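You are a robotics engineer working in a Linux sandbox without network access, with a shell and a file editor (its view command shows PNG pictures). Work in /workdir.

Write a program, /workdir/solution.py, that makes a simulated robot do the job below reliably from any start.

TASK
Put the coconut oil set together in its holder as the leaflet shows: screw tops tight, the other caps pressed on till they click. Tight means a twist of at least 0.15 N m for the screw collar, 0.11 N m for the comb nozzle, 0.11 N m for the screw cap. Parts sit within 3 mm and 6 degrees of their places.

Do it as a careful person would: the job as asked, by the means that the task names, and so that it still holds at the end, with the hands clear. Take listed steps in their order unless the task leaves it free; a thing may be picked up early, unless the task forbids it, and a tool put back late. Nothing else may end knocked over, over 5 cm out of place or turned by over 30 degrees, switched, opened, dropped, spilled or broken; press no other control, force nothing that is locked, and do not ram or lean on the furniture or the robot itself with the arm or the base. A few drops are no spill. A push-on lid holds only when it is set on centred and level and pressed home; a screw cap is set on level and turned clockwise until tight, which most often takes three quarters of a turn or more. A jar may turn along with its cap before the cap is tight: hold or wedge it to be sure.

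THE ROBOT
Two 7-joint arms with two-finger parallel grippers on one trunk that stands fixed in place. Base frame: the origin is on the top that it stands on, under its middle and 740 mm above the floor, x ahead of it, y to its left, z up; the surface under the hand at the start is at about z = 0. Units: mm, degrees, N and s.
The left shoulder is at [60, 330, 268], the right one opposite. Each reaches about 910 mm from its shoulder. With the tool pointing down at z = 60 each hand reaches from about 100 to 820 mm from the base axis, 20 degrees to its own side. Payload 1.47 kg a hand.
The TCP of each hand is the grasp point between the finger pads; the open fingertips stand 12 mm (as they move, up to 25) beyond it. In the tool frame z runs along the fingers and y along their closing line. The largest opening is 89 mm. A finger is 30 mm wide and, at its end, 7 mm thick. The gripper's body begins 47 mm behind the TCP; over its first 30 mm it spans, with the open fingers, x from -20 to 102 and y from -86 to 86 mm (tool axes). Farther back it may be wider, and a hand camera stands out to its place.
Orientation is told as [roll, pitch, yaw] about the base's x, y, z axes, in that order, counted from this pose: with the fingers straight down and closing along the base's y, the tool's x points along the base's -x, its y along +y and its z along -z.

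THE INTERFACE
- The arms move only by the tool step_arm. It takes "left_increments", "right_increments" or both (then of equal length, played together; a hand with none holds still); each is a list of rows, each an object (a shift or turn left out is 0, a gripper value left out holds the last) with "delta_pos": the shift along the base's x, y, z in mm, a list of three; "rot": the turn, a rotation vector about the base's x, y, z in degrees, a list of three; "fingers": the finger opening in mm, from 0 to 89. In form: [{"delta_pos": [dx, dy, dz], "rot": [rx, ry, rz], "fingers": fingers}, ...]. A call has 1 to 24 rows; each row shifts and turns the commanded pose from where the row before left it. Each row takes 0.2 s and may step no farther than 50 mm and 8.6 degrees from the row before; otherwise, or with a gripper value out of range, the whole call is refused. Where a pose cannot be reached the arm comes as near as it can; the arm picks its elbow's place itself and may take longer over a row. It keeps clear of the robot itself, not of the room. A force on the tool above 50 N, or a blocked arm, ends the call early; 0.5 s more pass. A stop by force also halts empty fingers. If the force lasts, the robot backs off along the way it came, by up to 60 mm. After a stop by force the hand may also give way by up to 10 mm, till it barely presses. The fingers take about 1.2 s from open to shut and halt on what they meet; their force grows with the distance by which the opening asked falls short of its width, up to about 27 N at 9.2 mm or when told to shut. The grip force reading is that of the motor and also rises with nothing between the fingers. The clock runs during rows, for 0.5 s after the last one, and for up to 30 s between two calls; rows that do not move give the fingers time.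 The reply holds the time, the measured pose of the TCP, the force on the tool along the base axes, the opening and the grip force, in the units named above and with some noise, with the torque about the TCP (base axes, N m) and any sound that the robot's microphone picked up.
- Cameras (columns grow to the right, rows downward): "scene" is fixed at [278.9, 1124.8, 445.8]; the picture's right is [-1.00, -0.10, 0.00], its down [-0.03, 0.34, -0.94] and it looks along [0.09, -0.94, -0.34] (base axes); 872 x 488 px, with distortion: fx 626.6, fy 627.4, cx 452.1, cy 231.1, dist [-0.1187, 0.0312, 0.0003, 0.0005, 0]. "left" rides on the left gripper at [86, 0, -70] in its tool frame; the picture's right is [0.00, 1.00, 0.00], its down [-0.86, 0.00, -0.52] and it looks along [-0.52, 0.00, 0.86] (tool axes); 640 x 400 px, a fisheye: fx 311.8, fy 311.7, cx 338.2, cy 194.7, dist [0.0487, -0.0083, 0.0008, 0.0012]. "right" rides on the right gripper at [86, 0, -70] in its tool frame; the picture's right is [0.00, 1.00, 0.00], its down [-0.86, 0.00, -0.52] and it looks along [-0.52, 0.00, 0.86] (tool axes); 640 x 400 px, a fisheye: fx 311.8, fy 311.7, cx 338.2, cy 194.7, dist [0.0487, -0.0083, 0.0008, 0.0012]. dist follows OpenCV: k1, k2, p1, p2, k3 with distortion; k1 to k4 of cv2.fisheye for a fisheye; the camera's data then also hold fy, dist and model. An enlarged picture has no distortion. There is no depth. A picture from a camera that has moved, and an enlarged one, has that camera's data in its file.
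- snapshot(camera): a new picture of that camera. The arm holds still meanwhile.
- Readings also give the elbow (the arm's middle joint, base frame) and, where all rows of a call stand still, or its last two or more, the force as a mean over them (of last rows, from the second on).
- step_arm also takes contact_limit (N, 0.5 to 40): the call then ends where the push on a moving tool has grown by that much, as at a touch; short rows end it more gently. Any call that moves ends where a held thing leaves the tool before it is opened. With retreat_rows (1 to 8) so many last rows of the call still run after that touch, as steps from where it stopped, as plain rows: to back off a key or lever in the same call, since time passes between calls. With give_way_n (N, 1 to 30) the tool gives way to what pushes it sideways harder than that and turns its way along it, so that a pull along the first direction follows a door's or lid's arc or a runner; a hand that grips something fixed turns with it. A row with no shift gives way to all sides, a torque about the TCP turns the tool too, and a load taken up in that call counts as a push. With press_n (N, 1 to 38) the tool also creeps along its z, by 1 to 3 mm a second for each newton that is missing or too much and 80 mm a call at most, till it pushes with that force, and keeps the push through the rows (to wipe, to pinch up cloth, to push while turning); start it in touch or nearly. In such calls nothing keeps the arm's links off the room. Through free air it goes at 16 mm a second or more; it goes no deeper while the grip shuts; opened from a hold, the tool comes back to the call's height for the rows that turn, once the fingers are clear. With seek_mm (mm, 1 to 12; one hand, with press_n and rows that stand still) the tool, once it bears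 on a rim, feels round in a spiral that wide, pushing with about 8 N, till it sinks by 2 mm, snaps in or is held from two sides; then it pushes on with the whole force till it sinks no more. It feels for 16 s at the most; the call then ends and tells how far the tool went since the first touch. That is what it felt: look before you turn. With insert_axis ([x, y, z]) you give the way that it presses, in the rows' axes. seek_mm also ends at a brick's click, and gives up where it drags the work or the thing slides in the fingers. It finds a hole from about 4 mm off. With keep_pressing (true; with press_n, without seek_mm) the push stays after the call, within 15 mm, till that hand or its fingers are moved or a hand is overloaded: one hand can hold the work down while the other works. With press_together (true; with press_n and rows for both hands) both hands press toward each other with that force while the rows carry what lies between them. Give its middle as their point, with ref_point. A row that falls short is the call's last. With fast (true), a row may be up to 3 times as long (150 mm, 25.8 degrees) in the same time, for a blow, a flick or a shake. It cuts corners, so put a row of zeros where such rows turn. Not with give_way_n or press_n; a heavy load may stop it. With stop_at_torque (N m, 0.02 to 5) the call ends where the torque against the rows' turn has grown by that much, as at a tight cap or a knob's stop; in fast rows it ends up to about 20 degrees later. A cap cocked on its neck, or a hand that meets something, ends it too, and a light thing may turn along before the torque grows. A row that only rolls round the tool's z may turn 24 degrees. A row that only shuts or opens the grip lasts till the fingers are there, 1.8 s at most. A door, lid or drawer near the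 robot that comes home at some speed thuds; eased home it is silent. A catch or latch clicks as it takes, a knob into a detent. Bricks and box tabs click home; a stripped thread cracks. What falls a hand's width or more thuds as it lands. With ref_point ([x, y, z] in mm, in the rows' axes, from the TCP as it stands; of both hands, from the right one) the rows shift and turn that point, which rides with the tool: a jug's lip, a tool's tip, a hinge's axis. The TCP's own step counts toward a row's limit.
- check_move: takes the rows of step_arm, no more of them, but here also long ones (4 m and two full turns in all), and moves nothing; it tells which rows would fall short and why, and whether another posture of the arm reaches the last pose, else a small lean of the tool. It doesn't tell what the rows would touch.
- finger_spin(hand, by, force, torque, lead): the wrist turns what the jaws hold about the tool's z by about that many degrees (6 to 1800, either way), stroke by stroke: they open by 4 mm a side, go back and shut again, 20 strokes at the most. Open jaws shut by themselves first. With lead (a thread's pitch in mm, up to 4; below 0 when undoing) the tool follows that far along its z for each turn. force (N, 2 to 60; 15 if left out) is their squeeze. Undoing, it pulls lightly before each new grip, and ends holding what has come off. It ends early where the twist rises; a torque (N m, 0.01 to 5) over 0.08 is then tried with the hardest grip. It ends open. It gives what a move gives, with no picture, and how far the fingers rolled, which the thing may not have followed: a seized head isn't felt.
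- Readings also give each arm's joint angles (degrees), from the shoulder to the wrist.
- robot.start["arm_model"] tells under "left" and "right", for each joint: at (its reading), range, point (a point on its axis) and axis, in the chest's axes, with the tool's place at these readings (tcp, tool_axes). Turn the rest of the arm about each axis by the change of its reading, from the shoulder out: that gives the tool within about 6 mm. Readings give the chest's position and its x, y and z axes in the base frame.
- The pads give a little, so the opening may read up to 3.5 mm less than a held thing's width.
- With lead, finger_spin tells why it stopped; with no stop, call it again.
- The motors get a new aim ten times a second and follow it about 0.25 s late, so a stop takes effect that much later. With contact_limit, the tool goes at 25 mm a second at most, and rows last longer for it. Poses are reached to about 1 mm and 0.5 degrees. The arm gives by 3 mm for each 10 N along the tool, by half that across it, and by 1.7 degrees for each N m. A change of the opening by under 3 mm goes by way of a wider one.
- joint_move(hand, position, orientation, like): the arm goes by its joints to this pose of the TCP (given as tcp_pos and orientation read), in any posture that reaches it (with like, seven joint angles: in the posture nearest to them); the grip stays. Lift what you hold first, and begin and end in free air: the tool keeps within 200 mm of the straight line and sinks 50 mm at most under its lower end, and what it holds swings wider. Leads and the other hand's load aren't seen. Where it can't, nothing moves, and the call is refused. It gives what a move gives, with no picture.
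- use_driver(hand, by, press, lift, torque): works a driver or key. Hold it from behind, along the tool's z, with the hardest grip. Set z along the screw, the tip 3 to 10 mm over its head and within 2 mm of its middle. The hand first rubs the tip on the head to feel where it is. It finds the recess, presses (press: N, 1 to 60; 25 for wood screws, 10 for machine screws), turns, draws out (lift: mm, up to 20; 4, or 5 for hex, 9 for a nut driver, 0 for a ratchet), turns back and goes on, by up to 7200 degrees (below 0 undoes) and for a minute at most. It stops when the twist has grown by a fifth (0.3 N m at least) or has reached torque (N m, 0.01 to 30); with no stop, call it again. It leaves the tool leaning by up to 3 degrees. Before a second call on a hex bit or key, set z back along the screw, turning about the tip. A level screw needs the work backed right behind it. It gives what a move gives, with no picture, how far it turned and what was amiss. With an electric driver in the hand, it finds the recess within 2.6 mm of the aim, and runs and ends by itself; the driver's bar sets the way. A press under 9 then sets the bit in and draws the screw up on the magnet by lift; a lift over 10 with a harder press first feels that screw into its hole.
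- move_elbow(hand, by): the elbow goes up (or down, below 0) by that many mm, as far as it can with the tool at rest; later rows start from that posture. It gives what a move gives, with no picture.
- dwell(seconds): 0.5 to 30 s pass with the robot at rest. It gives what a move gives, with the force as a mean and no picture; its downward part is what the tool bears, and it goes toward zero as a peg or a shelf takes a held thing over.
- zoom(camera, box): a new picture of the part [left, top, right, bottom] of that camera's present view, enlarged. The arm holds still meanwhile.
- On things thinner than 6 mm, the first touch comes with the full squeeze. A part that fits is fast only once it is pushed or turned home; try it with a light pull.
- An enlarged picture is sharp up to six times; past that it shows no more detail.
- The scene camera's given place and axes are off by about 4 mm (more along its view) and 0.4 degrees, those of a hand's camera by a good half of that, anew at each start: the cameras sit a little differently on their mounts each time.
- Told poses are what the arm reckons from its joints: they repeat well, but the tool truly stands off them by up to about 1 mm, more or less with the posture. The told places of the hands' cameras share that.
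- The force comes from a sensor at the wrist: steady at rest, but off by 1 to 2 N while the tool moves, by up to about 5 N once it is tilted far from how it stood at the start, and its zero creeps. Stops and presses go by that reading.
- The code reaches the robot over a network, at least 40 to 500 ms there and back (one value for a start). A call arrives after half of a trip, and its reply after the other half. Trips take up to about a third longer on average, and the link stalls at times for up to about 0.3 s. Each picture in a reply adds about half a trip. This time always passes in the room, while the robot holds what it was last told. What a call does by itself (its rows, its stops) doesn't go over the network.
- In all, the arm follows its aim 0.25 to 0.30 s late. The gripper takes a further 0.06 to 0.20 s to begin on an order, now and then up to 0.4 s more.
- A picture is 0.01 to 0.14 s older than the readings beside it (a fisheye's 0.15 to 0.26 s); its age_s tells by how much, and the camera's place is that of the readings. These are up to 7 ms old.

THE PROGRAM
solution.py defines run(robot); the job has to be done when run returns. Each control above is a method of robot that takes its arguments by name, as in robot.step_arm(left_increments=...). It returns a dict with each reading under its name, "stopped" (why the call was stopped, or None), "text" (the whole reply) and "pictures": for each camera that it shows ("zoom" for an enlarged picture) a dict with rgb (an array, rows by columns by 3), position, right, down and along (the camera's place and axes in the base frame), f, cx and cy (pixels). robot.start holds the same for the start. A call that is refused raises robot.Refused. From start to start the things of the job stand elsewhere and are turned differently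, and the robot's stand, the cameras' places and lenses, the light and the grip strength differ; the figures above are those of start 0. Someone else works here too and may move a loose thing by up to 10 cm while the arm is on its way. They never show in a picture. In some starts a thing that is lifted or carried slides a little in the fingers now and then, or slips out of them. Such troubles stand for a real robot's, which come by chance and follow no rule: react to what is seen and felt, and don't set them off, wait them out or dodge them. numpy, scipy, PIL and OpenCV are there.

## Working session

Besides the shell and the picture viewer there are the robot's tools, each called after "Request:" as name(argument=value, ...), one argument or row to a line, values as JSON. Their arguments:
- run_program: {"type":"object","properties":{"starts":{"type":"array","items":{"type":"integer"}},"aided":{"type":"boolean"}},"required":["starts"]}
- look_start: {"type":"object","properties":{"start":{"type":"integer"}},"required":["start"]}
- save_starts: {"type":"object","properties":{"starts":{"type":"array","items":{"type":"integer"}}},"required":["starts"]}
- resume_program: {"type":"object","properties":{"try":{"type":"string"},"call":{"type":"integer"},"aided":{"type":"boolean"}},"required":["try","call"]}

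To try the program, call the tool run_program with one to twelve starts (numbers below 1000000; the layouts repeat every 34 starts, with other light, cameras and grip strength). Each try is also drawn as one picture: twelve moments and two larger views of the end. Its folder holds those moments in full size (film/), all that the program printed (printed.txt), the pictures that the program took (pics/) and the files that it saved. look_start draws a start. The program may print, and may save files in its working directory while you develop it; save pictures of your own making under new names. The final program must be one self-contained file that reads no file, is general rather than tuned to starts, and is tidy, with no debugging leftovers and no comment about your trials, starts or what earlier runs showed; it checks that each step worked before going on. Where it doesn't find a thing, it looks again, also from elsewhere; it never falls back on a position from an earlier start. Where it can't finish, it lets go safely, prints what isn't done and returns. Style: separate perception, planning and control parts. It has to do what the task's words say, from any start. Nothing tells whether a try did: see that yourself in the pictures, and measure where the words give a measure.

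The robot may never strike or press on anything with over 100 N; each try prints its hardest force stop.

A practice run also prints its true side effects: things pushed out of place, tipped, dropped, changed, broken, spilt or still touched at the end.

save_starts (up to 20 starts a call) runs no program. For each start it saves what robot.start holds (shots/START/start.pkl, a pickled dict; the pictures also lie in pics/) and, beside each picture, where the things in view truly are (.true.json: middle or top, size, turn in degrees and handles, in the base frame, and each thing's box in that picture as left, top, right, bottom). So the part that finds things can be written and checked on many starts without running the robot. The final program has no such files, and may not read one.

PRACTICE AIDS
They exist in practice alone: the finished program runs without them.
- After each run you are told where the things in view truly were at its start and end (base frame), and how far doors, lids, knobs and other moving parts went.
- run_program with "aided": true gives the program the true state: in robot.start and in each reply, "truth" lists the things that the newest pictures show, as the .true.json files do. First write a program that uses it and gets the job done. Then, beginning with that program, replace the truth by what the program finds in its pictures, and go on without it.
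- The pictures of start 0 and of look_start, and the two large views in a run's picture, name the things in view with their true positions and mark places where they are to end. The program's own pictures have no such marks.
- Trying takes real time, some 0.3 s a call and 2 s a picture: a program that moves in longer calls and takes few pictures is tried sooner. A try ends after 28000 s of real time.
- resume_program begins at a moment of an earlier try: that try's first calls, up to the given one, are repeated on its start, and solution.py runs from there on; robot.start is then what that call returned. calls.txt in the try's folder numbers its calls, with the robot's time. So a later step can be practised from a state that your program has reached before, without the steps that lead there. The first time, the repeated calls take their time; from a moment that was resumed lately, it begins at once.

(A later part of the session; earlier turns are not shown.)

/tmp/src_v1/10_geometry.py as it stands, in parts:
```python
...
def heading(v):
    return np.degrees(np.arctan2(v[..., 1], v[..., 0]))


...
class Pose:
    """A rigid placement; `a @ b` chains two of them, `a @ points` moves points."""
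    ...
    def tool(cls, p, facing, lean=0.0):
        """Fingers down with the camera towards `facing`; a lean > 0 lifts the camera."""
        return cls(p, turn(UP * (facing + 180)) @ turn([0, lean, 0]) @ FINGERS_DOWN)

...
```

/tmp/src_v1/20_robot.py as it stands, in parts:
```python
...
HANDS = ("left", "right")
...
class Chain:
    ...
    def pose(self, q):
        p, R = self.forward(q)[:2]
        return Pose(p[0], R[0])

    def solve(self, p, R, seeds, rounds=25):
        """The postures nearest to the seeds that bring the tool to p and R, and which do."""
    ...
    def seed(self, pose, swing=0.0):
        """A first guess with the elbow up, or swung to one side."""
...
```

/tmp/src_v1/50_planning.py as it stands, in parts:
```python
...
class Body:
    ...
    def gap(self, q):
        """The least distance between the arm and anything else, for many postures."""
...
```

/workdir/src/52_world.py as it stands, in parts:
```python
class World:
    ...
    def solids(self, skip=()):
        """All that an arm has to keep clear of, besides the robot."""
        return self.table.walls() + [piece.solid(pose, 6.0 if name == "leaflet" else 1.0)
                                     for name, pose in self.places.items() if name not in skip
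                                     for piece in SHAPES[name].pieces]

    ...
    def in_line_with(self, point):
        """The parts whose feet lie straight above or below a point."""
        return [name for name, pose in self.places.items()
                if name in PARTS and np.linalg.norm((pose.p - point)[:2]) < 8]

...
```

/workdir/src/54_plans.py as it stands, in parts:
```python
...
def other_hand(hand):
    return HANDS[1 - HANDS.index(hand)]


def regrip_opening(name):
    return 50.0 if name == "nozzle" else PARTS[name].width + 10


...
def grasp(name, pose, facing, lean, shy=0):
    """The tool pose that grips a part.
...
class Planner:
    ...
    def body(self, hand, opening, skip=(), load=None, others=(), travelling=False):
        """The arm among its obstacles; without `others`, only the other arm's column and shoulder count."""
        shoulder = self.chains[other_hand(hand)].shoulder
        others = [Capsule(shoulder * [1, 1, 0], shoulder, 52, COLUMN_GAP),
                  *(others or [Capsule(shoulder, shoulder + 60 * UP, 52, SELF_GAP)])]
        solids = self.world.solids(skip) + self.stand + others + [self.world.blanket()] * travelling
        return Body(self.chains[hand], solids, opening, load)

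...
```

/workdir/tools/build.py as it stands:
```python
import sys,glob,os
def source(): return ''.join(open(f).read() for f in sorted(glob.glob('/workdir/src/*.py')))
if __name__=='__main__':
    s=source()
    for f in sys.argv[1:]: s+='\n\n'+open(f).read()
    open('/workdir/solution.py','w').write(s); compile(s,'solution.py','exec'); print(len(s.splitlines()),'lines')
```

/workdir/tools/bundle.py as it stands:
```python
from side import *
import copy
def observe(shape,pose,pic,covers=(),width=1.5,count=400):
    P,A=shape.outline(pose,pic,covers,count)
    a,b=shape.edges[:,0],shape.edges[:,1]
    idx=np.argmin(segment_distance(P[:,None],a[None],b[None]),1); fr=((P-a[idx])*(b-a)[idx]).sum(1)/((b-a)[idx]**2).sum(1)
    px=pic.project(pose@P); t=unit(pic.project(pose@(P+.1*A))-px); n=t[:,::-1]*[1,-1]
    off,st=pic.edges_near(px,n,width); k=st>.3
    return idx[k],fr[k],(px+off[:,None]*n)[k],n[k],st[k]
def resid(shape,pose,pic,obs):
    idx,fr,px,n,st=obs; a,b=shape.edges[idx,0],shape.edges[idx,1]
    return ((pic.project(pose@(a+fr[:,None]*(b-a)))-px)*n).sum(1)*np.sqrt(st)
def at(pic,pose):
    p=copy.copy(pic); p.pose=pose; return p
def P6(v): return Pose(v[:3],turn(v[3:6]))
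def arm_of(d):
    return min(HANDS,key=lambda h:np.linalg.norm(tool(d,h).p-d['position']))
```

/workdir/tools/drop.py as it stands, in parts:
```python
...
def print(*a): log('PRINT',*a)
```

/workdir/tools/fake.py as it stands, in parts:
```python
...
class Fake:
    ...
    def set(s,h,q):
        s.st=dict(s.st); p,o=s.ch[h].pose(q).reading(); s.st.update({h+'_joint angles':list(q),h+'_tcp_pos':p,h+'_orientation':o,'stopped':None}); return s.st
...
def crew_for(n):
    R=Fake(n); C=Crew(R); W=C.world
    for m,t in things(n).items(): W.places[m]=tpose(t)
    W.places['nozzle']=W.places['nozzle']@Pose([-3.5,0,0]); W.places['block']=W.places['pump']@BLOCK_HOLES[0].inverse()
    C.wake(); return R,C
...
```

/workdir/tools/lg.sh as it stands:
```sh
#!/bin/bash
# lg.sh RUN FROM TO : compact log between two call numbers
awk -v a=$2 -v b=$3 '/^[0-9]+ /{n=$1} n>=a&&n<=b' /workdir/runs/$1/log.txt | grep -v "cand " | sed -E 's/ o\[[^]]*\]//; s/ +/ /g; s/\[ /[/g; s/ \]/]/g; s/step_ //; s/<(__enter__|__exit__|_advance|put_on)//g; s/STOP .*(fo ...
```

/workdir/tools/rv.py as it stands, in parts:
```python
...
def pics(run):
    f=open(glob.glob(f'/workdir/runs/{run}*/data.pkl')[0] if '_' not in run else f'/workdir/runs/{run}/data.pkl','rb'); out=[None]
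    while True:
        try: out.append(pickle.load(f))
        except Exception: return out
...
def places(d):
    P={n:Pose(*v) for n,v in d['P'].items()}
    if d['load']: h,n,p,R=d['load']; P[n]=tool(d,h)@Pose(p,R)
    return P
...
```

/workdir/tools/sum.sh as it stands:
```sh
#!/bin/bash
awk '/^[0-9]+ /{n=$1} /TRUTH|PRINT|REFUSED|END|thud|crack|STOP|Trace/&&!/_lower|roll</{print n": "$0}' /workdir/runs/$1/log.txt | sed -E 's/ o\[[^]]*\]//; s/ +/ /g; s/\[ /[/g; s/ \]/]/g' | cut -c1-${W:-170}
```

```bash
cd /workdir && python3 tools/build.py >/dev/null; W=170 tools/sum.sh 039_start83 | grep -v "TRUTH\|REFUSED\|thud" | uniq -f1 -c | head -40; sed -n '428,470p;590,625p' runs/039_start83/log.txt | cut -c1-190; cat tools/chk1.py | head -30
```

```text
      1 258: PRINT screw cap: the wrist has no room to turn it
      1 340: PRINT screw cap: it does not get tight
     24 507: PRINT comb nozzle: the wrist has no room to turn it
      1 731: PRINT Giving up: the comb nozzle does not get home
      1 733: PRINT Not done: comb nozzle, tip cap, pump button, pump hood
      1 733: END calls 733 pics 85 cpu 70 real 1782 MB 279
341 623s step_ r fingers<fasten_again<_advance p[124.  209.2 155.1] o[ -0.1  -0.1 -17.7] F[-0.9 -1.1  0.4] Mz 0.00 w 37.2
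342 624s joint r _hop<joints<_reach p[186.6 188.8 185.2] o[  0.   -0.1 -20.4] F[-0.3 -0.8  0.5] Mz 0.01 w 37.2 dq 0
343 628s joint r _hop<joints<_reach p[200.2 166.  195.8] o[   0.     0.  -174.6] F[-0.4 -0.4  0.2] Mz 0.00 w 37.2 dq 3
344 630s joint r _hop<joints<_reach p[123.2 209.2 154.3] o[  0.1  -0.1 165. ] F[-0.6 -0.7 -0.3] Mz 0.00 w 37.2 dq 0
345 631s step_ r line<_hovering<__enter__ p[123.3 209.1 145.5] o[  0.1  -0.1 165.1] F[-0.3 -0.6  0.3] Mz 0.01 w 37.2
346 0s zoom r look<_look_at<_aim_at pic55
   fit cap track<_aim_at<_grip sup 0.74/300 d[-1.4  0.4  0. ] r[0. 0. 0.] true[-1.   1.  -0.9]
347 635s step_ r line<_grip<fasten_again p[122.6 209.7 103.9] o[  0.1  -0.1 165.1] F[-0.6 -0.8  0.5] Mz 0.01 w 37.2
348 636s step_ r fingers<_grip<fasten_again p[122.6 209.6 104. ] o[  0.1  -0.1 165.1] F[-0.6 -0.9  0.7] Mz 0.01 w 22.8
349 638s step_ r _lower<_peck_in<_insert p[123.  209.3 104. ] o[  0.1  -0.2 165.1] F[-1.3 -0.7  0.9] Mz 0.02 w 22.8 miss[-0.8  0.3  2.8] STOP stopped in row 5 (right hand): the force on the 
350 639s step_ r bear<_room_to_turn<_screw p[123.3 209.3 104.1] o[  0.1  -0.3 165.1] F[-1.9 -0.5  0.7] Mz 0.02 w 22.8 miss[-0.6  0.3  2.9]
351 640s step_ r fingers<_room_to_turn<_screw p[124.3 209.1 103.9] o[  0.1  -0.3 165.1] F[-0.9 -0.6  0.7] Mz 0.00 w 33.1 miss[0.4 0.1 2.7]
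352 641s step_ r _room_to_turn<_screw<_bring_home p[124.3 209.1 103.8] o[  0.1   0.2 165.1] F[-0.5 -0.7  0.1] Mz 0.00 w 33.1 miss[0.7 0.1 2.6]
353 642s step_ r roll<_room_to_turn<_screw p[124.4 209.1 104.2] o[   0.     0.3 -176.8] F[-0.4 -0.6  0.2] Mz 0.00 w 33.1 miss[0.8 0.1 3. ]
354 644s step_ r fingers<_room_to_turn<_screw p[124.8 208.9 103.8] o[   0.1    0.2 -177. ] F[-1.  -0.8  0.2] Mz 0.01 w 22.4 miss[ 1.2 -0.1  2.6]
355 645s step_ r bear<_screw<_bring_home p[124.8 209.  103.8] o[   0.1    0.2 -177. ] F[-1.  -1.6  2.4] Mz 0.00 w 22.4 miss[0.  0.1 2.9]
356 646s step_ r roll<_screw<_bring_home p[124.3 208.  103.4] o[  0.1   0.1 134.9] F[-1.1 -2.3  4.4] Mz 0.03 w 22.4 miss[-0.  -0.   2.5]
357 647s step_ r bear<_room_to_turn<_screw p[124.7 207.7 103.4] o[  0.2   0.  134.9] F[-1.7 -0.3  1.3] Mz 0.01 w 22.4 miss[ 0.3 -0.3  2.5]
358 649s step_ r fingers<_room_to_turn<_screw p[124.7 207.7 103.4] o[  0.2   0.  134.9] F[-0.7 -0.9  0.8] Mz 0.00 w 32.7 miss[ 0.3 -0.3  2.5]
359 650s step_ r _room_to_turn<_screw<_bring_home p[124.5 209.1 103.8] o[  0.2   0.  134.9] F[-0.1 -0.4  0.3] Mz 0.00 w 32.7 miss[0.1 1.1 2.9]
360 651s step_ r roll<_room_to_turn<_screw p[124.  209.2 103.7] o[   0.     0.1 -176.6] F[-0.9 -0.7  0.2] Mz 0.00 w 32.7 miss[-0.9  0.3  2.8]
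361 652s step_ r fingers<_room_to_turn<_screw p[124.3 209.  103.4] o[   0.     0.1 -176.9] F[-0.8 -0.7  0.3] Mz 0.00 w 22.8 miss[-0.6  0.2  2.5]
362 653s step_ r bear<_screw<_bring_home p[124.3 209.  103.4] o[   0.     0.1 -176.9] F[-0.7 -0.6  0.4] Mz 0.00 w 22.8 miss[-0.   0.   2.5]
363 655s step_ r roll<_screw<_bring_home p[124.3 208.4 103.2] o[  0.4   0.1 129.2] F[-0.5 -1.1  0.6] Mz 0.01 w 22.8 miss[ 0.1 -0.2  2.3]
364 656s step_ r bear<_room_to_turn<_screw p[124.6 208.3 103.2] o[  0.5   0.  129.3] F[-1.5 -1.   0.1] Mz 0.02 w 22.8 miss[ 0.4 -0.3  2.3]
365 658s step_ r fingers<_room_to_turn<_screw p[124.7 208.3 103.1] o[  0.5   0.  129.3] F[-0.8 -0.9  0. ] Mz 0.00 w 33.1 miss[ 0.5 -0.3  2.2]
366 658s step_ r _room_to_turn<_screw<_bring_home p[125.1 209.4 103. ] o[  0.4   0.  129.3] F[-0.6 -0.7  0.3] Mz 0.00 w 33.1 miss[0.9 0.8 2.1]
367 660s step_ r roll<_room_to_turn<_screw p[123.9 208.8 103.6] o[   0.     0.4 -176.6] F[-0.2 -0.9  0.3] Mz -0.01 w 33.1 miss[-0.2 -0.2  2.7]
368 661s step_ r fingers<_room_to_turn<_screw p[124.4 208.6 103.3] o[   0.     0.4 -176.8] F[-0.1 -0.4  0.6] Mz 0.00 w 22.8 miss[ 0.3 -0.4  2.4]
369 662s step_ r bear<_screw<_bring_home p[124.4 208.6 103.3] o[   0.     0.4 -176.8] F[ 0.  -0.5  0.4] Mz 0.00 w 22.8 miss[0.  0.  2.3]
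370 664s step_ r roll<_screw<_bring_home p[124.1 208.1 102.7] o[  0.2   0.4 129.1] F[-1.8 -3.5  1.7] Mz 0.03 w 22.8 miss[ 0.3 -0.1  1.7]
371 665s step_ r bear<_room_to_turn<_screw p[124.6 208.1 102.8] o[  0.4   0.3 129.1] F[-2.2 -1.3  0.5] Mz 0.02 w 22.8 miss[ 0.7 -0.2  1.8]
372 666s step_ r fingers<_room_to_turn<_screw p[125.1 208.1 103. ] o[  0.4   0.3 129.1] F[-1.3 -0.8  0.3] Mz 0.01 w 33.1 miss[ 1.2 -0.2  2. ]
373 667s step_ r _room_to_turn<_screw<_bring_home p[124.5 209.2 102.6] o[  0.    0.1 129.1] F[-0.9 -0.7  0.1] Mz 0.00 w 33.1 miss[0.7 1.2 1.6]
374 668s step_ r roll<_room_to_turn<_screw p[124.9 209.2 103.1] o[   0.1    0.2 -176.8] F[-0.8 -0.9 -0.3] Mz 0.01 w 33.1 miss[0.4 0.5 2.1]
375 670s step_ r fingers<_room_to_turn<_screw p[124.8 209.4 103. ] o[   0.2    0.1 -176.9] F[-0.7 -0.6  0.3] Mz 0.01 w 22.8 miss[0.2 0.7 2. ]
376 671s step_ r bear<_screw<_bring_home p[124.6 208.8 103. ] o[   0.     0.1 -176.8] F[-0.5  0.9  0.3] Mz 0.02 w 22.8 miss[-0.2 -0.5  1.8]
377 672s step_ r roll<_screw<_bring_home p[124.7 208.3 102.7] o[  0.3   0.3 129. ] F[-1.4 -3.   1.3] Mz 0.02 w 22.8 miss[ 0.1 -0.1  1.5]
378 674s step_ r bear<_room_to_turn<_screw p[125.2 208.5 102.8] o[  0.5   0.2 129.2] F[-2.1 -1.4  0.6] Mz 0.02 w 22.8 miss[0.5 0.  1.6]
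379 675s step_ r fingers<_room_to_turn<_screw p[126.3 208.1 102.9] o[  0.5   0.2 129.2] F[-1.2 -1.1  0.3] Mz 0.00 w 32.7 miss[ 1.6 -0.4  1.7]
380 676s step_ r _room_to_turn<_screw<_bring_home p[125.  209.1 102.6] o[  0.1   0.  129.1] F[-1.1 -0.8  0.1] Mz 0.00 w 32.7 miss[0.4 0.9 1.4]
381 677s step_ r roll<_room_to_turn<_screw p[124.3 209.  103.1] o[  -0.1    0.1 -176.9] F[-0.6 -0.4  0.6] Mz 0.00 w 32.7 miss[-0.5 -0.2  1.9]
382 679s step_ r fingers<_room_to_turn<_screw p[124.4 209.  103. ] o[   0.     0.1 -177.1] F[-0.8 -0.7  0.6] Mz 0.01 w 22.4 miss[-0.4 -0.3  1.8]
494 871s joint l _hop<joints<_reach p[304.6 309.5 446.3] o[  0.1   0.1 179. ] F[-0.4 -0.1  0.2] Mz -0.01 w 35.0 dq 0
495 872s joint l _hop<joints<_reach p[287.1 290.4 437.5] o[  0.    0.2 170. ] F[-0.1 -0.1  0.6] Mz 0.00 w 35.0 dq 0
496 874s joint r _hop<joints<_reach p[393.8  42.2 226.1] o[  -0.2    0.  -156. ] F[-0.6 -0.3  0.6] Mz 0.00 w 27.0 dq 7
497 876s joint r _hop<joints<_reach p[176.3 160.5 194.2] o[   0.1    0.1 -176.3] F[-0.9 -0.7  0.1] Mz 0.01 w 27.0 dq 4
498 878s joint r _hop<joints<_reach p[185.  256.9 176.9] o[   0.2    0.3 -150.7] F[-0.8 -0.8  0.1] Mz 0.01 w 27.0 dq 1
499 880s step_ r line<_hovering<__enter__ p[185.4 256.6 154.9] o[  -0.1   -0.1 -150.8] F[-1.  -0.5  0.1] Mz 0.01 w 27.0 miss[ 0.4 -0.  30.8]
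500 0s zoom r look<_take_aim<fit pic62
   fit nozzle in_hand<_take_aim<fit sup 0.61/200 d[-0.3 -0.1  0. ] r[0. 0. 0.] true[-0.  -0.2 -0.2] 2.3
   fit nozzle in_hand<_take_aim<fit sup 0.71/199 d[ 0.3 -0.1  0.7] r[0. 0. 0.] true[ 0.6 -0.2  0.5] 2.3
   fit white track<_take_aim<fit sup 0.75/208 d[0.3 1.2 0. ] r[ 0.  0. -0.] true[ 0.6 -0.4  0. ] 0.4
501 882s step_ r line<_insert<_bring_home p[184.5 257.8 138. ] o[  -0.1   -0.1 -150.8] F[-0.6 -0.7 -0.1] Mz 0.01 w 27.0 miss[-0.4 -0.3 13.9]
502 884s step_ r _lower<_peck_in<_insert p[184.5 257.8 130.1] o[  -0.1   -0.1 -150.8] F[-0.8 -1.3  0.7] Mz 0.01 w 27.0 miss[-0.4 -0.3  6. ] STOP stopped in row 8 (right hand): the force on t
503 885s step_ r bear<_screw<_bring_home p[184.6 257.6 130.1] o[  -0.3    0.  -150.8] F[-1.7 -0.9  4.7] Mz 0.00 w 27.0 miss[-0.3 -0.3  6. ]
504 888s step_ r roll<_screw<_bring_home p[184.6 257.6 129.1] o[ -0.2  -0.4 107.4] F[-0.4 -1.1  4.1] Mz 0.02 w 27.0 miss[-0.2  0.1  5. ]
505 889s step_ r bear<_release<_bring_home p[185.  257.5 129.2] o[  0.   -0.4 107.5] F[-1.8 -0.5  0.7] Mz 0.03 w 27.0 miss[ 0.1 -0.   5.1]
506 890s step_ r fingers<_release<_bring_home p[185.1 257.5 129.2] o[ -0.4  -0.2 107.5] F[-1.2 -0.6  0.6] Mz 0.00 w 39.1
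507 892s step_ r _hovering<__exit__<fit p[185.8 257.9 177.3] o[ -0.4  -0.2 107.4] F[-0.7 -0.3  0.2] Mz 0.00 w 39.1
PRINT comb nozzle: the wrist has no room to turn it
508 894s step_ r fingers<fasten_again<_advance p[185.3 258.  177. ] o[ -0.4  -0.2 107.5] F[-0.8 -0.5  0.1] Mz 0.01 w 41.0
509 896s joint l _hop<joints<_reach p[415.3 125.  378. ] o[  0.   -0.2 150. ] F[-0.3  0.   0.6] Mz -0.01 w 35.0 dq 1
510 897s joint r _hop<joints<_reach p[184.8 258.2 216.7] o[  0.1   0.1 120.7] F[-1.  -1.4  0.2] Mz 0.01 w 41.0 dq 0
511 898s step_ r line<_hovering<__enter__ p[184.9 258.1 216.3] o[  0.1   0.2 120.6] F[-0.9 -0.8  0.1] Mz 0.01 w 41.0
512 0s zoom r look<_look_at<_aim_at pic63
   fit nozzle track<_aim_at<_grip sup 0.60/227 d[0.4 0.2 0. ] r[0. 0. 0.] true[0.1 0.2 0.1] 2.6
513 904s step_ r line<_grip<fasten_again p[184.8 257.4 128.9] o[  0.2   0.2 120.6] F[-0.3 -0.6  0.3] Mz 0.01 w 41.0
514 905s step_ r fingers<_grip<fasten_again p[184.8 257.4 129.1] o[  0.1   0.2 120.6] F[-0.5 -0.5  0.5] Mz 0.00 w 27.0
515 907s step_ r _lower<_peck_in<_insert p[184.6 258.2 129.1] o[  0.1   0.5 120.6] F[-0.7 -0.9  0.3] Mz 0.01 w 27.0 miss[-0.1  0.1  5.1] STOP stopped in row 5 (right hand): the force on the 
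516 908s step_ r bear<_release<_bring_home p[184.5 258.2 129.1] o[  0.1   0.5 120.6] F[-0.6 -0.9  0.3] Mz 0.01 w 27.0 miss[-0.2  0.1  5.1]
517 909s step_ r fingers<_release<_bring_home p[184.5 258.2 129. ] o[  0.1   0.5 120.6] F[-0.8 -1.1  0.1] Mz 0.01 w 38.8
518 911s step_ r _hovering<__exit__<fasten_again p[184.5 258.1 216.6] o[  0.1   0.5 120.6] F[-0.4 -1.   0.4] Mz 0.00 w 38.8
PRINT comb nozzle: the wrist has no room to turn it
519 913s step_ r fingers<fasten_again<_advance p[184.4 257.8 216.1] o[  0.1   0.6 120.6] F[-0.7 -0.7  0.4] Mz 0.01 w 40.7
520 914s joint r _hop<joints<_reach p[184.7 257.7 216.1] o[  0.1  -0.2 116.8] F[-1.1 -1.   0.1] Mz 0.01 w 40.7 dq 0
521 915s step_ r line<_hovering<__enter__ p[184.6 257.7 216.1] o[  0.1  -0.2 116.8] F[-1.  -1.   0.1] Mz 0.01 w 40.7
522 0s zoom r look<_look_at<_aim_at pic64
   fit nozzle track<_aim_at<_grip sup 0.64/229 d[1.  0.3 0. ] r[0. 0. 0.] true[0.4 0.1 0.1] -1.4
from bundle import *
import json
from PIL import Image
def startpic(run,c):
    d=json.load(open(f'runs/{run}/pics/000_{c}.json')); d['rgb']=np.array(Image.open(f'runs/{run}/pics/000_{c}.png')); return d
NAMES={'marble bottle holder':'holder','brown square bottle':'brown','white square bottle':'white','blue square bottle':'blue','pump':'pump','screw collar':'collar','pump button':'button','pump hood':'hood','comb nozzle':'nozzle','tip cap':'tip','roller ball insert':'roller','screw cap':'cap','leaflet':'leaflet'}
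def calib(s,h):
    st=start(s); T=Pose.from_reading(st[h+'_tcp_pos'],st[h+'_orientation']); pic=Picture(st['pictures'][h]); pic=at(pic,T.inverse()@pic.pose); w=st[h+'_opening']
    f=Fitter(finger_shape(w),[(pic,[(knuckle_shape(w),Pose())])]).find(Pose(),[5,5,5,0,0,0],1,[3,3,3,.25,.25,.25])
    return f
def things(s): return {NAMES[k]:v for k,v in truth(s).items()}
def tpose(t): return Pose.upright([*t['centre'][:2],t['foot_top_z'][0]],t['yaw'])
if __name__=='__main__':
    M=pickle.load(open('tools/mounts2.pkl','rb'))
    for s,h in((0,'left'),(9,'left'),(12,'right'),(20,'right')):
        f=calib(s,h); st=start(s); T=Pose.from_reading(st[h+'_tcp_pos'],st[h+'_orientation']); m=T.inverse()@Picture(st['pictures'][h]).pose
        e=f.pose.inverse()@m@(m@P6(M[s])).inverse(); print(s,round(f.support,2),f.count,e@[0,0,30],e@[0,0,100],turn_vector(e.R))
    ims=[];labs=[]
    for run,s in(('010_start1',1),('012_start9',9),('013_start3',3)):
        D=load(run); E=calib(s,'left').pose.inverse(); TT=things(s)
        for tag,d in D.items():
            n,k=(tag.split()+[''])[:2]
            if k not in('hover','inhand'): continue
            T=tool(d); pic=Picture(d); pic=at(pic,T@E@T.inverse()@pic.pose); w=d['state']['left_opening']; cov=[(finger_shape(w),T),(knuckle_shape(w),T)]
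            P=tpose(TT[n]) if n in TT else Pose([T.p[0],T.p[1],0])
            if k=='inhand': P=Pose([T.p[0],T.p[1],P.p[2]+130],P.R)
            t0=time.time()
            f=Fitter(SHAPES[n],[(pic,cov)],T.R).find(P,[4,4 if k=='hover' else 1,0 if k=='hover' else 2,0,0,0],.7,[4,4,2,0,0,2*(n in POCKETS)])
            print(tag,(f.pose.p-P.p)@T.R,round(f.support,2),f.count,round(time.time()-t0,2)); ims.append(draw(pic,[(SHAPES[n],f.pose)],cov,count=200)); labs.append(tag)
    cv2.imwrite('view/m1.png',montage(ims[:12],4,.75,labs[:12])); cv2.imwrite('view/m2.png',montage(ims[12:],4,.75,labs[12:]))
```

```bash
cd /workdir && cat > /tmp/r83.py <<'E'
import sys; sys.path.insert(0,'/workdir/tools')
from rv import *
from fake import crew_for
np.set_printoptions(precision=0,suppress=True,linewidth=250)
D=pics('039_start83')
R,C=crew_for(15); W,P=C.world,C.planner
d=D[63]
for n,p in d['P'].items(): W.places[n]=Pose(*p)
print({n:(W.places[n].p,round(W.places[n].yaw)) for n in ('holder','brown','white','blue','nozzle')})
for h in HANDS: C.link.state=R.set(h,d['state'][h+'_joint angles']); print(h,C.arms[h].q)
for name in ('cap','collar','nozzle'):
  seat=W.seat(name)
  for hand in HANDS:
    ch=P.chains[hand]
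    for sw in (-60,-30,0,30,60):
        g=grasp(name,seat,0,0); tool=Pose.tool(g.p,heading(g.p-ch.shoulder))
        q,ok=ch.solve(tool.p[None],tool.R[None],ch.seed(tool,sw)[None])
        if not ok[0]: continue
        q=q[0]; rolls=np.arange(-150,151,15.); Q=np.tile(q,(len(rolls),1)); Q[:,6]=rolls
        b0=P.body(hand,regrip_opening(name),W.in_line_with(seat.p)+[name])
        b1=P.body(hand,regrip_opening(name),W.in_line_with(seat.p)+[name],others=C.solids(other_hand(hand)))
        print(name,hand,sw,q,'yaw0',round(ch.pose(Q[0]).yaw)); print('    ',b0.gap(Q)); 
        if hand=='right' and sw==0: print('   o',b1.gap(Q))
E
python3 /tmp/r83.py
```

```text
{'holder': (array([185., 257.,   0.]), -142), 'brown': (array([249., 308.,   8.]), -52), 'white': (array([185., 258.,   8.]), -52), 'blue': (array([124., 209.,   8.]), -142), 'nozzle': (array([185., 258., 100.]), 108)}
left [ 29. -12.   1. 105.   0.  87.  -0.]
right [ 78.  26.   0.  83.  -0.  70. 138.]
cap right -60 [ 45.  29.  43. 109. -25.  52.  17.] yaw0 -110
     [ 17.   8.  -1.  -3.   1.  12.   3. -21. -40. -46. -35. -13.  11.   8.  -1.  -3.   1.  12.  14.   7.   3.]
cap right -30 [ 61.  24.  25. 109. -13.  49.   9.] yaw0 -118
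     [ 13.   3.  -3.  -2.   6.  14. -10. -32. -45. -42. -24.  -1.  13.   2.  -3.  -2.   6.  16.  10.   5.   4.]
cap right 0 [ 83.  22.   0. 110.  -0.  48.  -0.] yaw0 -127
     [  6.  -1.  -3.   2.  13.  -0. -24. -42. -46. -32. -10.  14.   6.  -2.  -3.   2.  13.  13.   7.   3.   4.]
   o [ -7.  -4.  -3.   2.  11.  -0. -24. -42. -46. -32. -10.  -5.  -7.  -4.  -3.   2.  11.   8.   7.   3.   4.]
cap right 30 [106.  24. -25. 109.  13.  49.  -9.] yaw0 -136
     [  1.  -3.  -0.   8.   9. -15. -36. -46. -39. -20.   4.  11.   0.  -3.  -0.   8.  16.   9.   4.   5.   4.]
cap right 60 [121.  29. -43. 109.  25.  52. -17.] yaw0 -144
     [ -2.  -3.   3.  14.  -3. -26. -43. -45. -30.  -8.  15.   5.  -2.  -3.   3.  14.  12.   6.   3.   4.   6.]
collar right -60 [ 51.  52.  37.  68. -31.  70.  15.] yaw0 -122
     [19.  7. 10. 18.  8. 10. 16.  5.  6. 10. 23. 31. 33. 32. 32. 34. 34. 26. 16.  6.  6.]
collar right -30 [ 60.  48.  21.  69. -17.  66.   8.] yaw0 -128
     [13.  7. 15. 12.  7. 15. 10.  5.  6. 15. 27. 34. 32. 32. 32. 36. 30. 24. 11.  5.  6.]
collar right 0 [73. 46.  0. 69. -0. 65. -0.] yaw0 -137
     [ 8. 10. 18.  8. 10. 16.  6.  6. 10. 23. 30. 33. 32. 32. 34. 34. 26. 16.  6.  6. 10.]
   o [ 8. 10. 18.  8. 10. 16.  6.  6. 10. 23. 30. 33. 32. 32. 34. 34. 26. 16.  6.  6. 10.]
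collar right 30 [ 87.  48. -21.  69.  17.  66.  -8.] yaw0 -145
     [ 7. 17. 11.  8. 16.  9.  5.  6. 17. 27. 35. 32. 32. 32. 36. 29. 23.  9.  5.  6. 17.]
collar right 60 [ 96.  52. -37.  68.  31.  70. -15.] yaw0 -151
     [ 9. 18.  8. 10. 16.  6.  6.  9. 23. 30. 33. 32. 32. 34. 34. 26. 17.  6.  6.  9. 23.]
nozzle right -60 [ 46.  38.  41.  91. -27.  61.  16.] yaw0 -115
     [ -2.  -1.   8.  20.  -4. -26. -38. -35. -18.   5.  16.   4.  -2.  -1.   8.  22.  17.  12.  12.  11.  14.]
nozzle right -30 [ 59.  33.  24.  92. -15.  58.   9.] yaw0 -123
     [ -2.   3.  14.   8. -15. -33. -39. -28.  -8.  16.  10.   0.  -3.   3.  14.  21.  14.  11.  12.  12.  16.]
nozzle right 0 [78. 31.  0. 92. -0. 57. -0.] yaw0 -132
     [ -0.   9.  17.  -7. -27. -39. -34. -16.   7.  15.   3.  -2.  -0.   9.  24.  17.  12.  12.  11.  14.  21.]
   o [ -0.   9.  17.  -7. -27. -39. -34. -16.   7.  15.   3.  -2.  -0.   9.  24.  17.  12.  12.  11.  14.  21.]
nozzle right 30 [ 97.  33. -24.  92.  15.  58.  -9.] yaw0 -141
     [  5.  18.   2. -20. -36. -38. -24.  -2.  21.   7.  -1.  -2.   5.  18.  19.  13.  11.  12.  13.  18.  21.]
nozzle right 60 [110.  38. -41.  91.  27.  61. -17.] yaw0 -148
     [ 11.  15.  -9. -29. -39. -33. -14.   9.  13.   2.  -3.   1.  11.  23.  16.  12.  12.  12.  15.  22.  14.]
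```

```bash
cd /workdir && W=150 tools/sum.sh 039_start59 | grep -v "REFUSED" | uniq -f1 -c | head -60; W=175 tools/lg.sh 039_start59 140 200 | head -90
```

```text
      4 156: PRINT screw cap: the right hand fell short of its aim
      1 185: 185 340s joint r _hop<joints<_reach p[468.8 -404.1 401.7] F[0.5 0.3 -0.1] Mz -0.01 w 0.0 dq 21 HEARD thud STOP stopped (right hand): the held thi
      1 185: PRINT screw cap: it slipped out of the fingers
      1 185: TRUTH moved cap [-242. -696. -380.] -> [-1213. -336. -718.] [-734.0, -703.0] -29.0
      1 186: 186 342s step_ r fingers<check_load<put_on p[468. -405.9 402.1] F[0.1 -0.3 0.1] Mz -0.02 w 50.4 HEARD thud, thud, thud
      1 186: TRUTH moved cap [-1213. -336. -718.] -> [-1215. -338. -722.] [-740.0, -704.0] -31.0
      1 188: TRUTH moved cap [-1212. -337. -722.] -> [-1216. -333. -724.] [-739.0, -709.0] -26.0
      1 252: TRUTH moved blue [119. -171. 44.] -> [120. -170. 133.] [96.0, 171.0] 8.0
      1 252: TRUTH moved roller [119. -171. 84.] -> [120. -166. 173.] [163.0, 183.0] 10.0
      1 254: TRUTH moved blue [120. -170. 133.] -> [374. -60. 14.] [0.0, 28.0] 123.0
      1 254: TRUTH moved roller [120. -166. 173.] -> [353. -93. 14.] [6.0, 22.0] 148.0
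      1 255: 255 470s joint l _hop<joints<_reach p[442. 289.7 144.6] F[-0.6 -0.1 0.4] Mz 0.02 w 0.0 dq 1 HEARD thud STOP stopped (left hand): the held thing l
      1 255: PRINT screw cap: it slipped out of the fingers
      1 265: PRINT screw cap: it is not where it was
      1 290: TRUTH moved brown [138. -12. 52.] -> [142. 6. 144.] [95.0, 194.0] -97.0
      1 290: TRUTH moved pump [137. -12. 80.] -> [146. 15. 170.] [128.0, 213.0] -23.0
      1 291: TRUTH moved brown [142. 6. 144.] -> [442. -173. 279.] [234.0, 325.0] -153.0
      1 291: TRUTH moved pump [146. 15. 170.] -> [443. -174. 307.] [265.0, 349.0] -77.0
      1 292: TRUTH moved brown [442. -173. 279.] -> [387. -498. 265.] [216.0, 313.0] 127.0
      1 292: TRUTH moved pump [443. -174. 307.] -> [384. -494. 292.] [249.0, 335.0] -157.0
      1 293: TRUTH moved brown [387. -498. 265.] -> [419. -492. 134.] [85.0, 184.0] 146.0
      1 293: TRUTH moved pump [384. -494. 292.] -> [409. -490. 160.] [117.0, 204.0] -138.0
      1 294: TRUTH moved brown [419. -492. 134.] -> [420. -492. 49.] [-1.0, 98.0] 146.0
      1 294: TRUTH moved pump [409. -490. 160.] -> [410. -490. 75.] [31.0, 118.0] -138.0
      1 297: TRUTH moved brown [420. -492. 49.] -> [425. -497. 44.] [0.0, 88.0] 136.0
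      1 297: TRUTH moved pump [411. -491. 76.] -> [428. -498. 72.] [30.0, 113.0] -125.0
      1 304: TRUTH moved brown [426. -496. 44.] -> [451. -481. 44.] [0.0, 88.0] 113.0
      1 304: TRUTH moved pump [429. -497. 72.] -> [448. -482. 72.] [30.0, 113.0] -148.0
      1 305: TRUTH moved brown [451. -481. 44.] -> [459. -468. 44.] [0.0, 88.0] 97.0
      1 305: TRUTH moved pump [448. -482. 72.] -> [456. -469. 72.] [30.0, 113.0] -165.0
      1 308: PRINT screw cap: the fingers did not get it
      1 317: PRINT screw cap: it is not where it was
      1 326: 326 600s step_ l line<_grip<take p[365.3 -67.2 52.6] F[0.1 0. 1.5] Mz 0.03 w 37.1 STOP stopped in row 4 (left hand): the force on the tool change
      1 327: PRINT screw cap: the left arm was stopped on its way
      1 426: 426 811s step_ r line<_hovering<__enter__ p[473.4 -491.4 113.3] F[0.5 -1. 2.1] Mz -0.01 w 36.8 STOP stopped in row 2 (right hand): the force on t
      1 427: PRINT screw cap: the right arm was stopped on its way
      1 430: 430 820s step_ r line<_hovering<__enter__ p[473.7 -491.2 97.9] F[0.2 -0.9 1.9] Mz -0.01 w 36.8 STOP stopped in row 3 (right hand): the force on t
      1 431: PRINT screw cap: the right arm was stopped on its way
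      1 434: 434 828s step_ r line<_hovering<__enter__ p[472.7 -491.4 125.3] F[-0.5 -0.7 0.8] Mz 0.00 w 36.8 STOP stopped in row 2 (right hand): the force on 
      1 435: PRINT screw cap: the right arm was stopped on its way
      1 438: 438 837s step_ r line<_hovering<__enter__ p[472.4 -491. 97.9] F[-0.3 -0.1 1.1] Mz -0.02 w 37.1 STOP stopped in row 3 (right hand): the force on t
      1 439: PRINT screw cap: the right arm was stopped on its way
      1 441: TRUTH moved pump [457. -467. 72.] -> [457. -462. 72.] [30.0, 113.0] -174.0
      1 442: 442 846s step_ r line<_hovering<__enter__ p[472.7 -491.8 116.5] F[-0.5 -0.6 1.5] Mz 0.00 w 37.1 STOP stopped in row 2 (right hand): the force on 
      1 443: PRINT screw cap: the right arm was stopped on its way
      1 446: 446 856s step_ r line<_hovering<__enter__ p[472.9 -491.3 111.7] F[-0.4 -0.6 2.] Mz -0.01 w 37.1 STOP stopped in row 3 (right hand): the force on 
      1 447: PRINT screw cap: the right arm was stopped on its way
      2 452: PRINT screw cap: it is not where it was
      1 552: TRUTH moved blue [375. -60. 14.] -> [393. -74. 14.] [0.0, 28.0] -36.0
      1 552: TRUTH moved roller [353. -93. 14.] -> [368. -105. 14.] [6.0, 22.0] 141.0
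      1 552: TRUTH moved leaflet [505. -98. 133.] -> [517. -101. 133.] [0.0, 265.0] -96.0
      1 553: TRUTH moved blue [393. -74. 14.] -> [407. -65. 14.] [0.0, 28.0] 43.0
      1 553: TRUTH moved roller [368. -105. 14.] -> [379. -92. 14.] [6.0, 22.0] 134.0
      1 553: TRUTH moved leaflet [517. -101. 133.] -> [532. -102. 133.] [0.0, 265.0] -98.0
      1 556: PRINT screw cap: the fingers did not get it
      1 603: TRUTH moved blue [408. -64. 14.] -> [422. -65. 14.] [0.0, 28.0] -167.0
      1 603: TRUTH moved roller [379. -92. 14.] -> [382. -66. 14.] [6.0, 22.0] 93.0
      1 603: TRUTH moved leaflet [532. -102. 133.] -> [551. -109. 133.] [0.0, 265.0] -99.0
      1 604: TRUTH moved blue [422. -65. 14.] -> [404. -65. 135.] [120.0, 149.0] 17.0
      1 604: TRUTH moved roller [382. -66. 14.] -> [363. -66. 135.] [127.0, 143.0] 94.0
140 235s joint l _hop<joints<_reach p[117.5 -171.4 156.6] F[-0.4 0. 0.4] Mz 0.02 w 14.7 dq 4
141 237s l line<_hovering p[117.7 -171.4 134.7] F[-0.4 0.1 0.7] Mz 0.00 w 14.7 miss[-0. -0.2 28.1]
142 0s zoom l look<_take_aim<fit pic43
 fit roller in_hand<_take_aim<fit sup 0.71/174 d[-0.2 -0.1 0.] r[0. 0. 0.] true[-0.1 -0.5 0.1]
 fit roller in_hand<_take_aim<fit sup 0.72/174 d[0. -0.1 0.2] r[0. 0. 0.] true[0.1 -0.6 0.3]
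 fit blue track<_take_aim<fit sup 0.75/251 d[-0.3 0.7 0.] r[0. 0. 0.1] true[0.3 -0.2 0.] -0.2
143 238s l line<_insert<_bring_home p[118.3 -170.9 115.6] F[-0.3 -0.1 0.6] Mz 0.00 w 14.7 miss[0.1 -0.4 9.]
144 241s l _lower<_peck_in<_insert p[118.6 -170.8 107.3] F[-0.4 -0.7 -0.1] Mz 0.00 w 14.7 miss[0.3 -0.3 0.7] HEARD snap STOP force on the tool changed
145 242s l bear<_release<_bring_home p[118.7 -170.9 107.5] F[-0.5 -0.5 -0.1] Mz 0.00 w 14.7 miss[0.4 -0.4 0.9]
146 242s l fingers<_release<_bring_home p[118.8 -170.9 107.5] F[-0.3 -0.2 0.5] Mz 0.01 w 26.2
147 244s l line<_bring_home<fit p[118.2 -170.6 134.8] F[-0.5 0. 0.3] Mz 0.01 w 26.2
148 0s zoom l look<_look_at<_inspect pic44
 fit roller seated<_inspect<_bring_home sup 0.75/189 d[0.4 0.7 0.6] r[0. 0. 0.] true[-0.6 0.3 0.6]
149 245s l _hovering<fit p[118.5 -170.6 156.6] F[-0.2 0.1 0.8] Mz 0.01 w 26.2
150 248s r fingers<take p[-81.1 -714.6 377.5] F[-0.2 -0.3 0.1] Mz 0.00 w 37.1
151 250s joint l _hop<joints<_reach p[414.3 124.5 377.4] F[-0.4 -0.2 0.8] Mz 0.00 w 26.2 dq 1
152 252s joint r _hop<joints<_reach p[34.7 -441. 158.4] F[0.5 -0.9 0.1] Mz 0.04 w 37.1 dq 1
153 257s r line<_hovering p[34.1 -441.7 65.2] F[0.8 -0.6 0.1] Mz 0.05 w 37.1
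154 0s zoom r look<_look_at<_aim_at pic45
 fit cap track<_aim_at<_grip sup 0.58/300 d[-1.4 3.2 0.] r[0. 0. 0.] true[-1.5 0.6 0.]
155 259s r line<_grip<take p[41.3 -428.1 51.3] F[0.8 -0.9 0.1] Mz 0.07 w 37.1
156 260s r _hovering<take p[33.5 -455.8 173.6] F[0.5 -1. 0.] Mz 0.04 w 37.1
PRINT screw cap: the right hand fell short of its aim
157 266s r fingers<take p[33.5 -455.8 173.1] F[0.7 -0.9 -0.] Mz 0.06 w 37.1
158 267s joint r _hop<joints<_reach p[56.1 -442. 162.6] F[0.5 -0.8 0.] Mz -0.02 w 37.1 dq 2
159 272s r line<_hovering p[56.3 -442. 66.8] F[0.6 -0.7 0.2] Mz -0.01 w 37.1
160 0s zoom r look<_look_at<_aim_at pic46
 fit cap track<_aim_at<_grip sup 0.71/300 d[-0.5 -1. 0.] r[0. 0. 0.] true[-1.5 0.3 0.]
161 274s r line<_grip<take p[52.4 -429.8 53.7] F[0.3 -1.1 0.2] Mz -0.06 w 37.1
162 275s r _hovering<take p[58.8 -453.8 175.8] F[0.1 -0.9 -0.2] Mz -0.06 w 37.1
PRINT screw cap: the right hand fell short of its aim
163 281s r fingers<take p[58.8 -453.9 176.2] F[0.4 -0.9 -0.1] Mz -0.02 w 37.1
164 282s joint r _hop<joints<_reach p[36.2 -442.2 163.5] F[0.4 -0.8 0.2] Mz 0.02 w 37.1 dq 3
165 286s r line<_hovering p[36. -441.9 66.8] F[0.5 -0.7 0.1] Mz 0.03 w 37.1
166 0s zoom r look<_look_at<_aim_at pic47
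 fit cap track<_aim_at<_grip sup 0.71/300 d[-0.1 1.1 0.] r[0. 0. 0.] true[-1.5 0.6 0.]
167 288s r line<_grip<take p[41.5 -428.6 52.3] F[0.6 -1. 0.2] Mz 0.04 w 37.1
168 290s r _hovering<take p[35.3 -452.3 174.1] F[0.7 -0.6 0.] Mz 0.04 w 37.1
PRINT screw cap: the right hand fell short of its aim
169 295s r fingers<take p[34.9 -452.3 174.1] F[0.4 -0.8 0.1] Mz 0.03 w 37.1
170 297s joint r _hop<joints<_reach p[56.1 -442.5 163.4] F[0.8 -0.8 0.] Mz 0.01 w 37.1 dq 2
171 301s r line<_hovering p[56.3 -441.9 66.5] F[0.3 -0.8 0.1] Mz -0.04 w 37.1
172 0s zoom r look<_look_at<_aim_at pic48
 fit cap track<_aim_at<_grip sup 0.72/300 d[-0.5 -0.9 0.] r[0. 0. 0.] true[-1.5 0.4 0.]
173 303s r line<_grip<take p[51.6 -429.7 53.9] F[0.5 -0.9 0.3] Mz -0.02 w 37.1
174 305s r _hovering<take p[58.7 -454.1 176.] F[0.2 -0.7 -0.1] Mz -0.04 w 37.1
PRINT screw cap: the right hand fell short of its aim
175 310s r fingers<take p[58.6 -454.1 175.9] F[0.4 -0.9 -0.1] Mz -0.04 w 37.1
176 311s joint r _hop<joints<_reach p[55.2 -456.1 212.1] F[0.4 -1. 0.] Mz -0.04 w 37.1 dq 1
177 315s joint r _hop<joints<_reach p[-10.6 -512. 161.1] F[0.4 -0.8 -0.1] Mz 0.00 w 37.1 dq 1
178 321s r line<_hovering p[46.1 -454.9 56.5] F[0.6 -0.9 -0.2] Mz 0.02 w 37.1
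179 0s zoom r look<_look_at<_aim_at pic49
 fit cap track<_aim_at<_grip sup 0.85/300 d[-1.6 -1. 0.] r[0. 0. 0.] true[-0.1 -0.9 0.]
180 323s r line<_grip<take p[46.6 -426. 39.5] F[0.6 -1.1 0.] Mz 0.02 w 37.1
181 324s r fingers<_grip<take p[46.6 -426.1 39.5] F[0.8 -1. 0.] Mz 0.04 w 22.8
182 327s r _hovering<take p[-9.8 -514. 161.4] F[1.1 -1. -0.1] Mz 0.08 w 22.8
183 335s joint r _hop<joints<_reach p[376.3 -571.7 407.3] F[-0.6 -0.2 0.] Mz -0.01 w 22.8 dq 1
184 336s joint r _hop<joints<_reach p[415.1 -534.4 377.5] F[-0.2 -0.2 0.2] Mz 0.00 w 22.8 dq 1
185 340s joint r _hop<joints<_reach p[468.8 -404.1 401.7] F[0.5 0.3 -0.1] Mz -0.01 w 0.0 dq 21 HEARD thud STOP left the tool
PRINT screw cap: it slipped out of the fingers
 TRUTH moved cap [-242. -696. -380.] -> [-1213. -336. -718.] [-734.0, -703.0] -29.0
186 342s r fingers<check_load p[468. -405.9 402.1] F[0.1 -0.3 0.1] Mz -0.02 w 50.4 HEARD thud, thud, thud
 TRUTH moved cap [-1213. -336. -718.] -> [-1215. -338. -722.] [-740.0, -704.0] -31.0
187 0s snaps s view<search<_find pic50
188 0s snaps l glance<view<search pic51
 TRUTH moved cap [-1212. -337. -722.] -> [-1216. -333. -724.] [-739.0, -709.0] -26.0
189 0s snaps r glance<view<search pic52
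190 0s zoom r look<_close_up<_examine pic53
 fit cap track<_standing<_anyhow sup 0.35/300 d[3.6 -5.5 0.] r[0. 0. 0.] true[281.9 -1487.7 739.]
 fit cap track<_fallen<_anyhow sup 0.85/209 d[1.3 -1.2 0.] r[-0. -0. 1.] true[271.6 -1479. 744.4]
 fit cap track<_fallen<_anyhow sup 0.55/300 d[0.1 -0.2 0.] r[0. 0. 0.] true[285. -1491.1 742.6]
 fit cap track<_fallen<_anyhow sup 0.66/216 d[0.5 0.1 0.] r[0. 0. -1.8] true[267.2 -1482.4 745.2]
 fit cap track<_fallen<_anyhow sup 0.77/202 d[2.2 0.5 -0.] r[0. -0. 0.2] true[270.1 -1480.3 744.5]
 fit cap track<_fallen<_anyhow sup 0.53/300 d[0.2 -0.1 0.] r[0. 0. 0.] true[285. -1491.7 742.7]
 fit cap track<_fallen<_anyhow sup 0.54/215 d[-1.2 1.3 0.] r[0. 0. -0.5] true[272.1 -1479.8 749.7]
 bears cap identify<_examine<search False sup 0.85/209 col 0.25 tilt 27 at[281.3 -472.3 5.4] true[1497.3 -139.3 744.4]
191 347s joint r _hop<joints<_reach p[323.6 -644.3 249.7] F[0.1 -0.2 0.2] Mz -0.02 w 50.4 dq 5
192 0s snaps r glance<view<search pic54
193 0s zoom r look<_close_up<_examine pic55
 fit cap track<_standing<_anyhow sup 0.32/269 d[12.5 -5.9 0.] r[0. 0. 0.] true[1078.7 1060.8 739.]
 fit cap track<_fallen<_anyhow sup 0.41/287 d[1.2 -0.7 0.] r[-0. 0. 1.2] true[1075.1 1071.3 745.8]
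 fit cap track<_fallen<_anyhow sup 0.29/253 d[-9.7 4.9 0.] r[-0. 0. -5.1] true[1057.5 1066.7 754.2]
 fit cap track<_fallen<_anyhow sup 0.47/230 d[1.3 0. 0.] r[-0. -0. -1.] true[1068.2 1057.5 745.4]
 fit cap track<_fallen<_anyhow sup 0.60/229 d[0.1 -0. 0.] r[0. -0. -1.6] true[1068.2 1064.9 746.]
 fit cap track<_fallen<_anyhow sup 0.44/244 d[0.2 0.1 0.] r[0. 0. -0.5] true[1064. 1062.2 749.3]
 fit cap track<_fallen<_anyhow sup 0.48/204 d[0.7 -0.8 -0.] r[-0. -0. 1.5] true[1066.9 1059. 745.9]
 bears cap identify<_examine<search False sup 0.25/218 col 0.10 tilt 90 at[277.2 -471.6 11.7] true[1493.2 -138.6 750.7]
194 352s joint l _hop<joints<_reach p[232.3 535.8 249.3] F[-0.3 -0.3 0.4] Mz 0.00 w 26.2 dq 1
195 0s snaps l glance<view<search pic56
196 0s zoom l look<_close_up<_examine pic57
```

```bash
cd /workdir && grep -n "^18[2-6] " runs/039_start59/log.txt | cut -c1-400; ls runs/039_start59 runs/039_start59/film | head -40; sed -n '183,188p' runs/039_start59/calls.txt | cut -c1-600
```

```text
261:182 327s step_ r _hovering<__exit__<take p[  -9.8 -514.   161.4] o[  0.2  60.  -89.9] F[ 1.1 -1.  -0.1] Mz 0.08 w 22.8
262:183 335s joint r _hop<joints<_reach p[ 376.3 -571.7  407.3] o[  0.    0.1 135. ] F[-0.6 -0.2  0. ] Mz -0.01 w 22.8 dq 1
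263:184 336s joint r _hop<joints<_reach p[ 415.1 -534.4  377.5] o[ -0.2  -0.2 150.1] F[-0.2 -0.2  0.2] Mz 0.00 w 22.8 dq 1
264:185 340s joint r _hop<joints<_reach p[ 468.8 -404.1  401.7] o[   0.1   12.4 -105.4] F[ 0.5  0.3 -0.1] Mz -0.01 w 0.0 dq 21 HEARD thud STOP stopped (right hand): the held thing left the tool; the commanded pose is now the measured one
267:186 342s step_ r fingers<check_load<put_on p[ 468.  -405.9  402.1] o[   0.1   12.4 -105.7] F[ 0.1 -0.3  0.1] Mz -0.02 w 50.4 HEARD thud, thud, thud
runs/039_start59:
calls.txt
data.pkl
film
film.png
log.txt
pics
printed.txt
solution.py

runs/039_start59/film:
00_0s.png
01_46s.png
02_97s.png
03_160s.png
04_257s.png
05_379s.png
06_512s.png
07_602s.png
08_749s.png
09_875s.png
10_1043s.png
11_1209s.png
183 334.7 s joint_move
184 335.6 s joint_move
185 340.2 s joint_move
186 341.7 s step_arm
187 341.8 s snapshot
188 341.9 s snapshot
```

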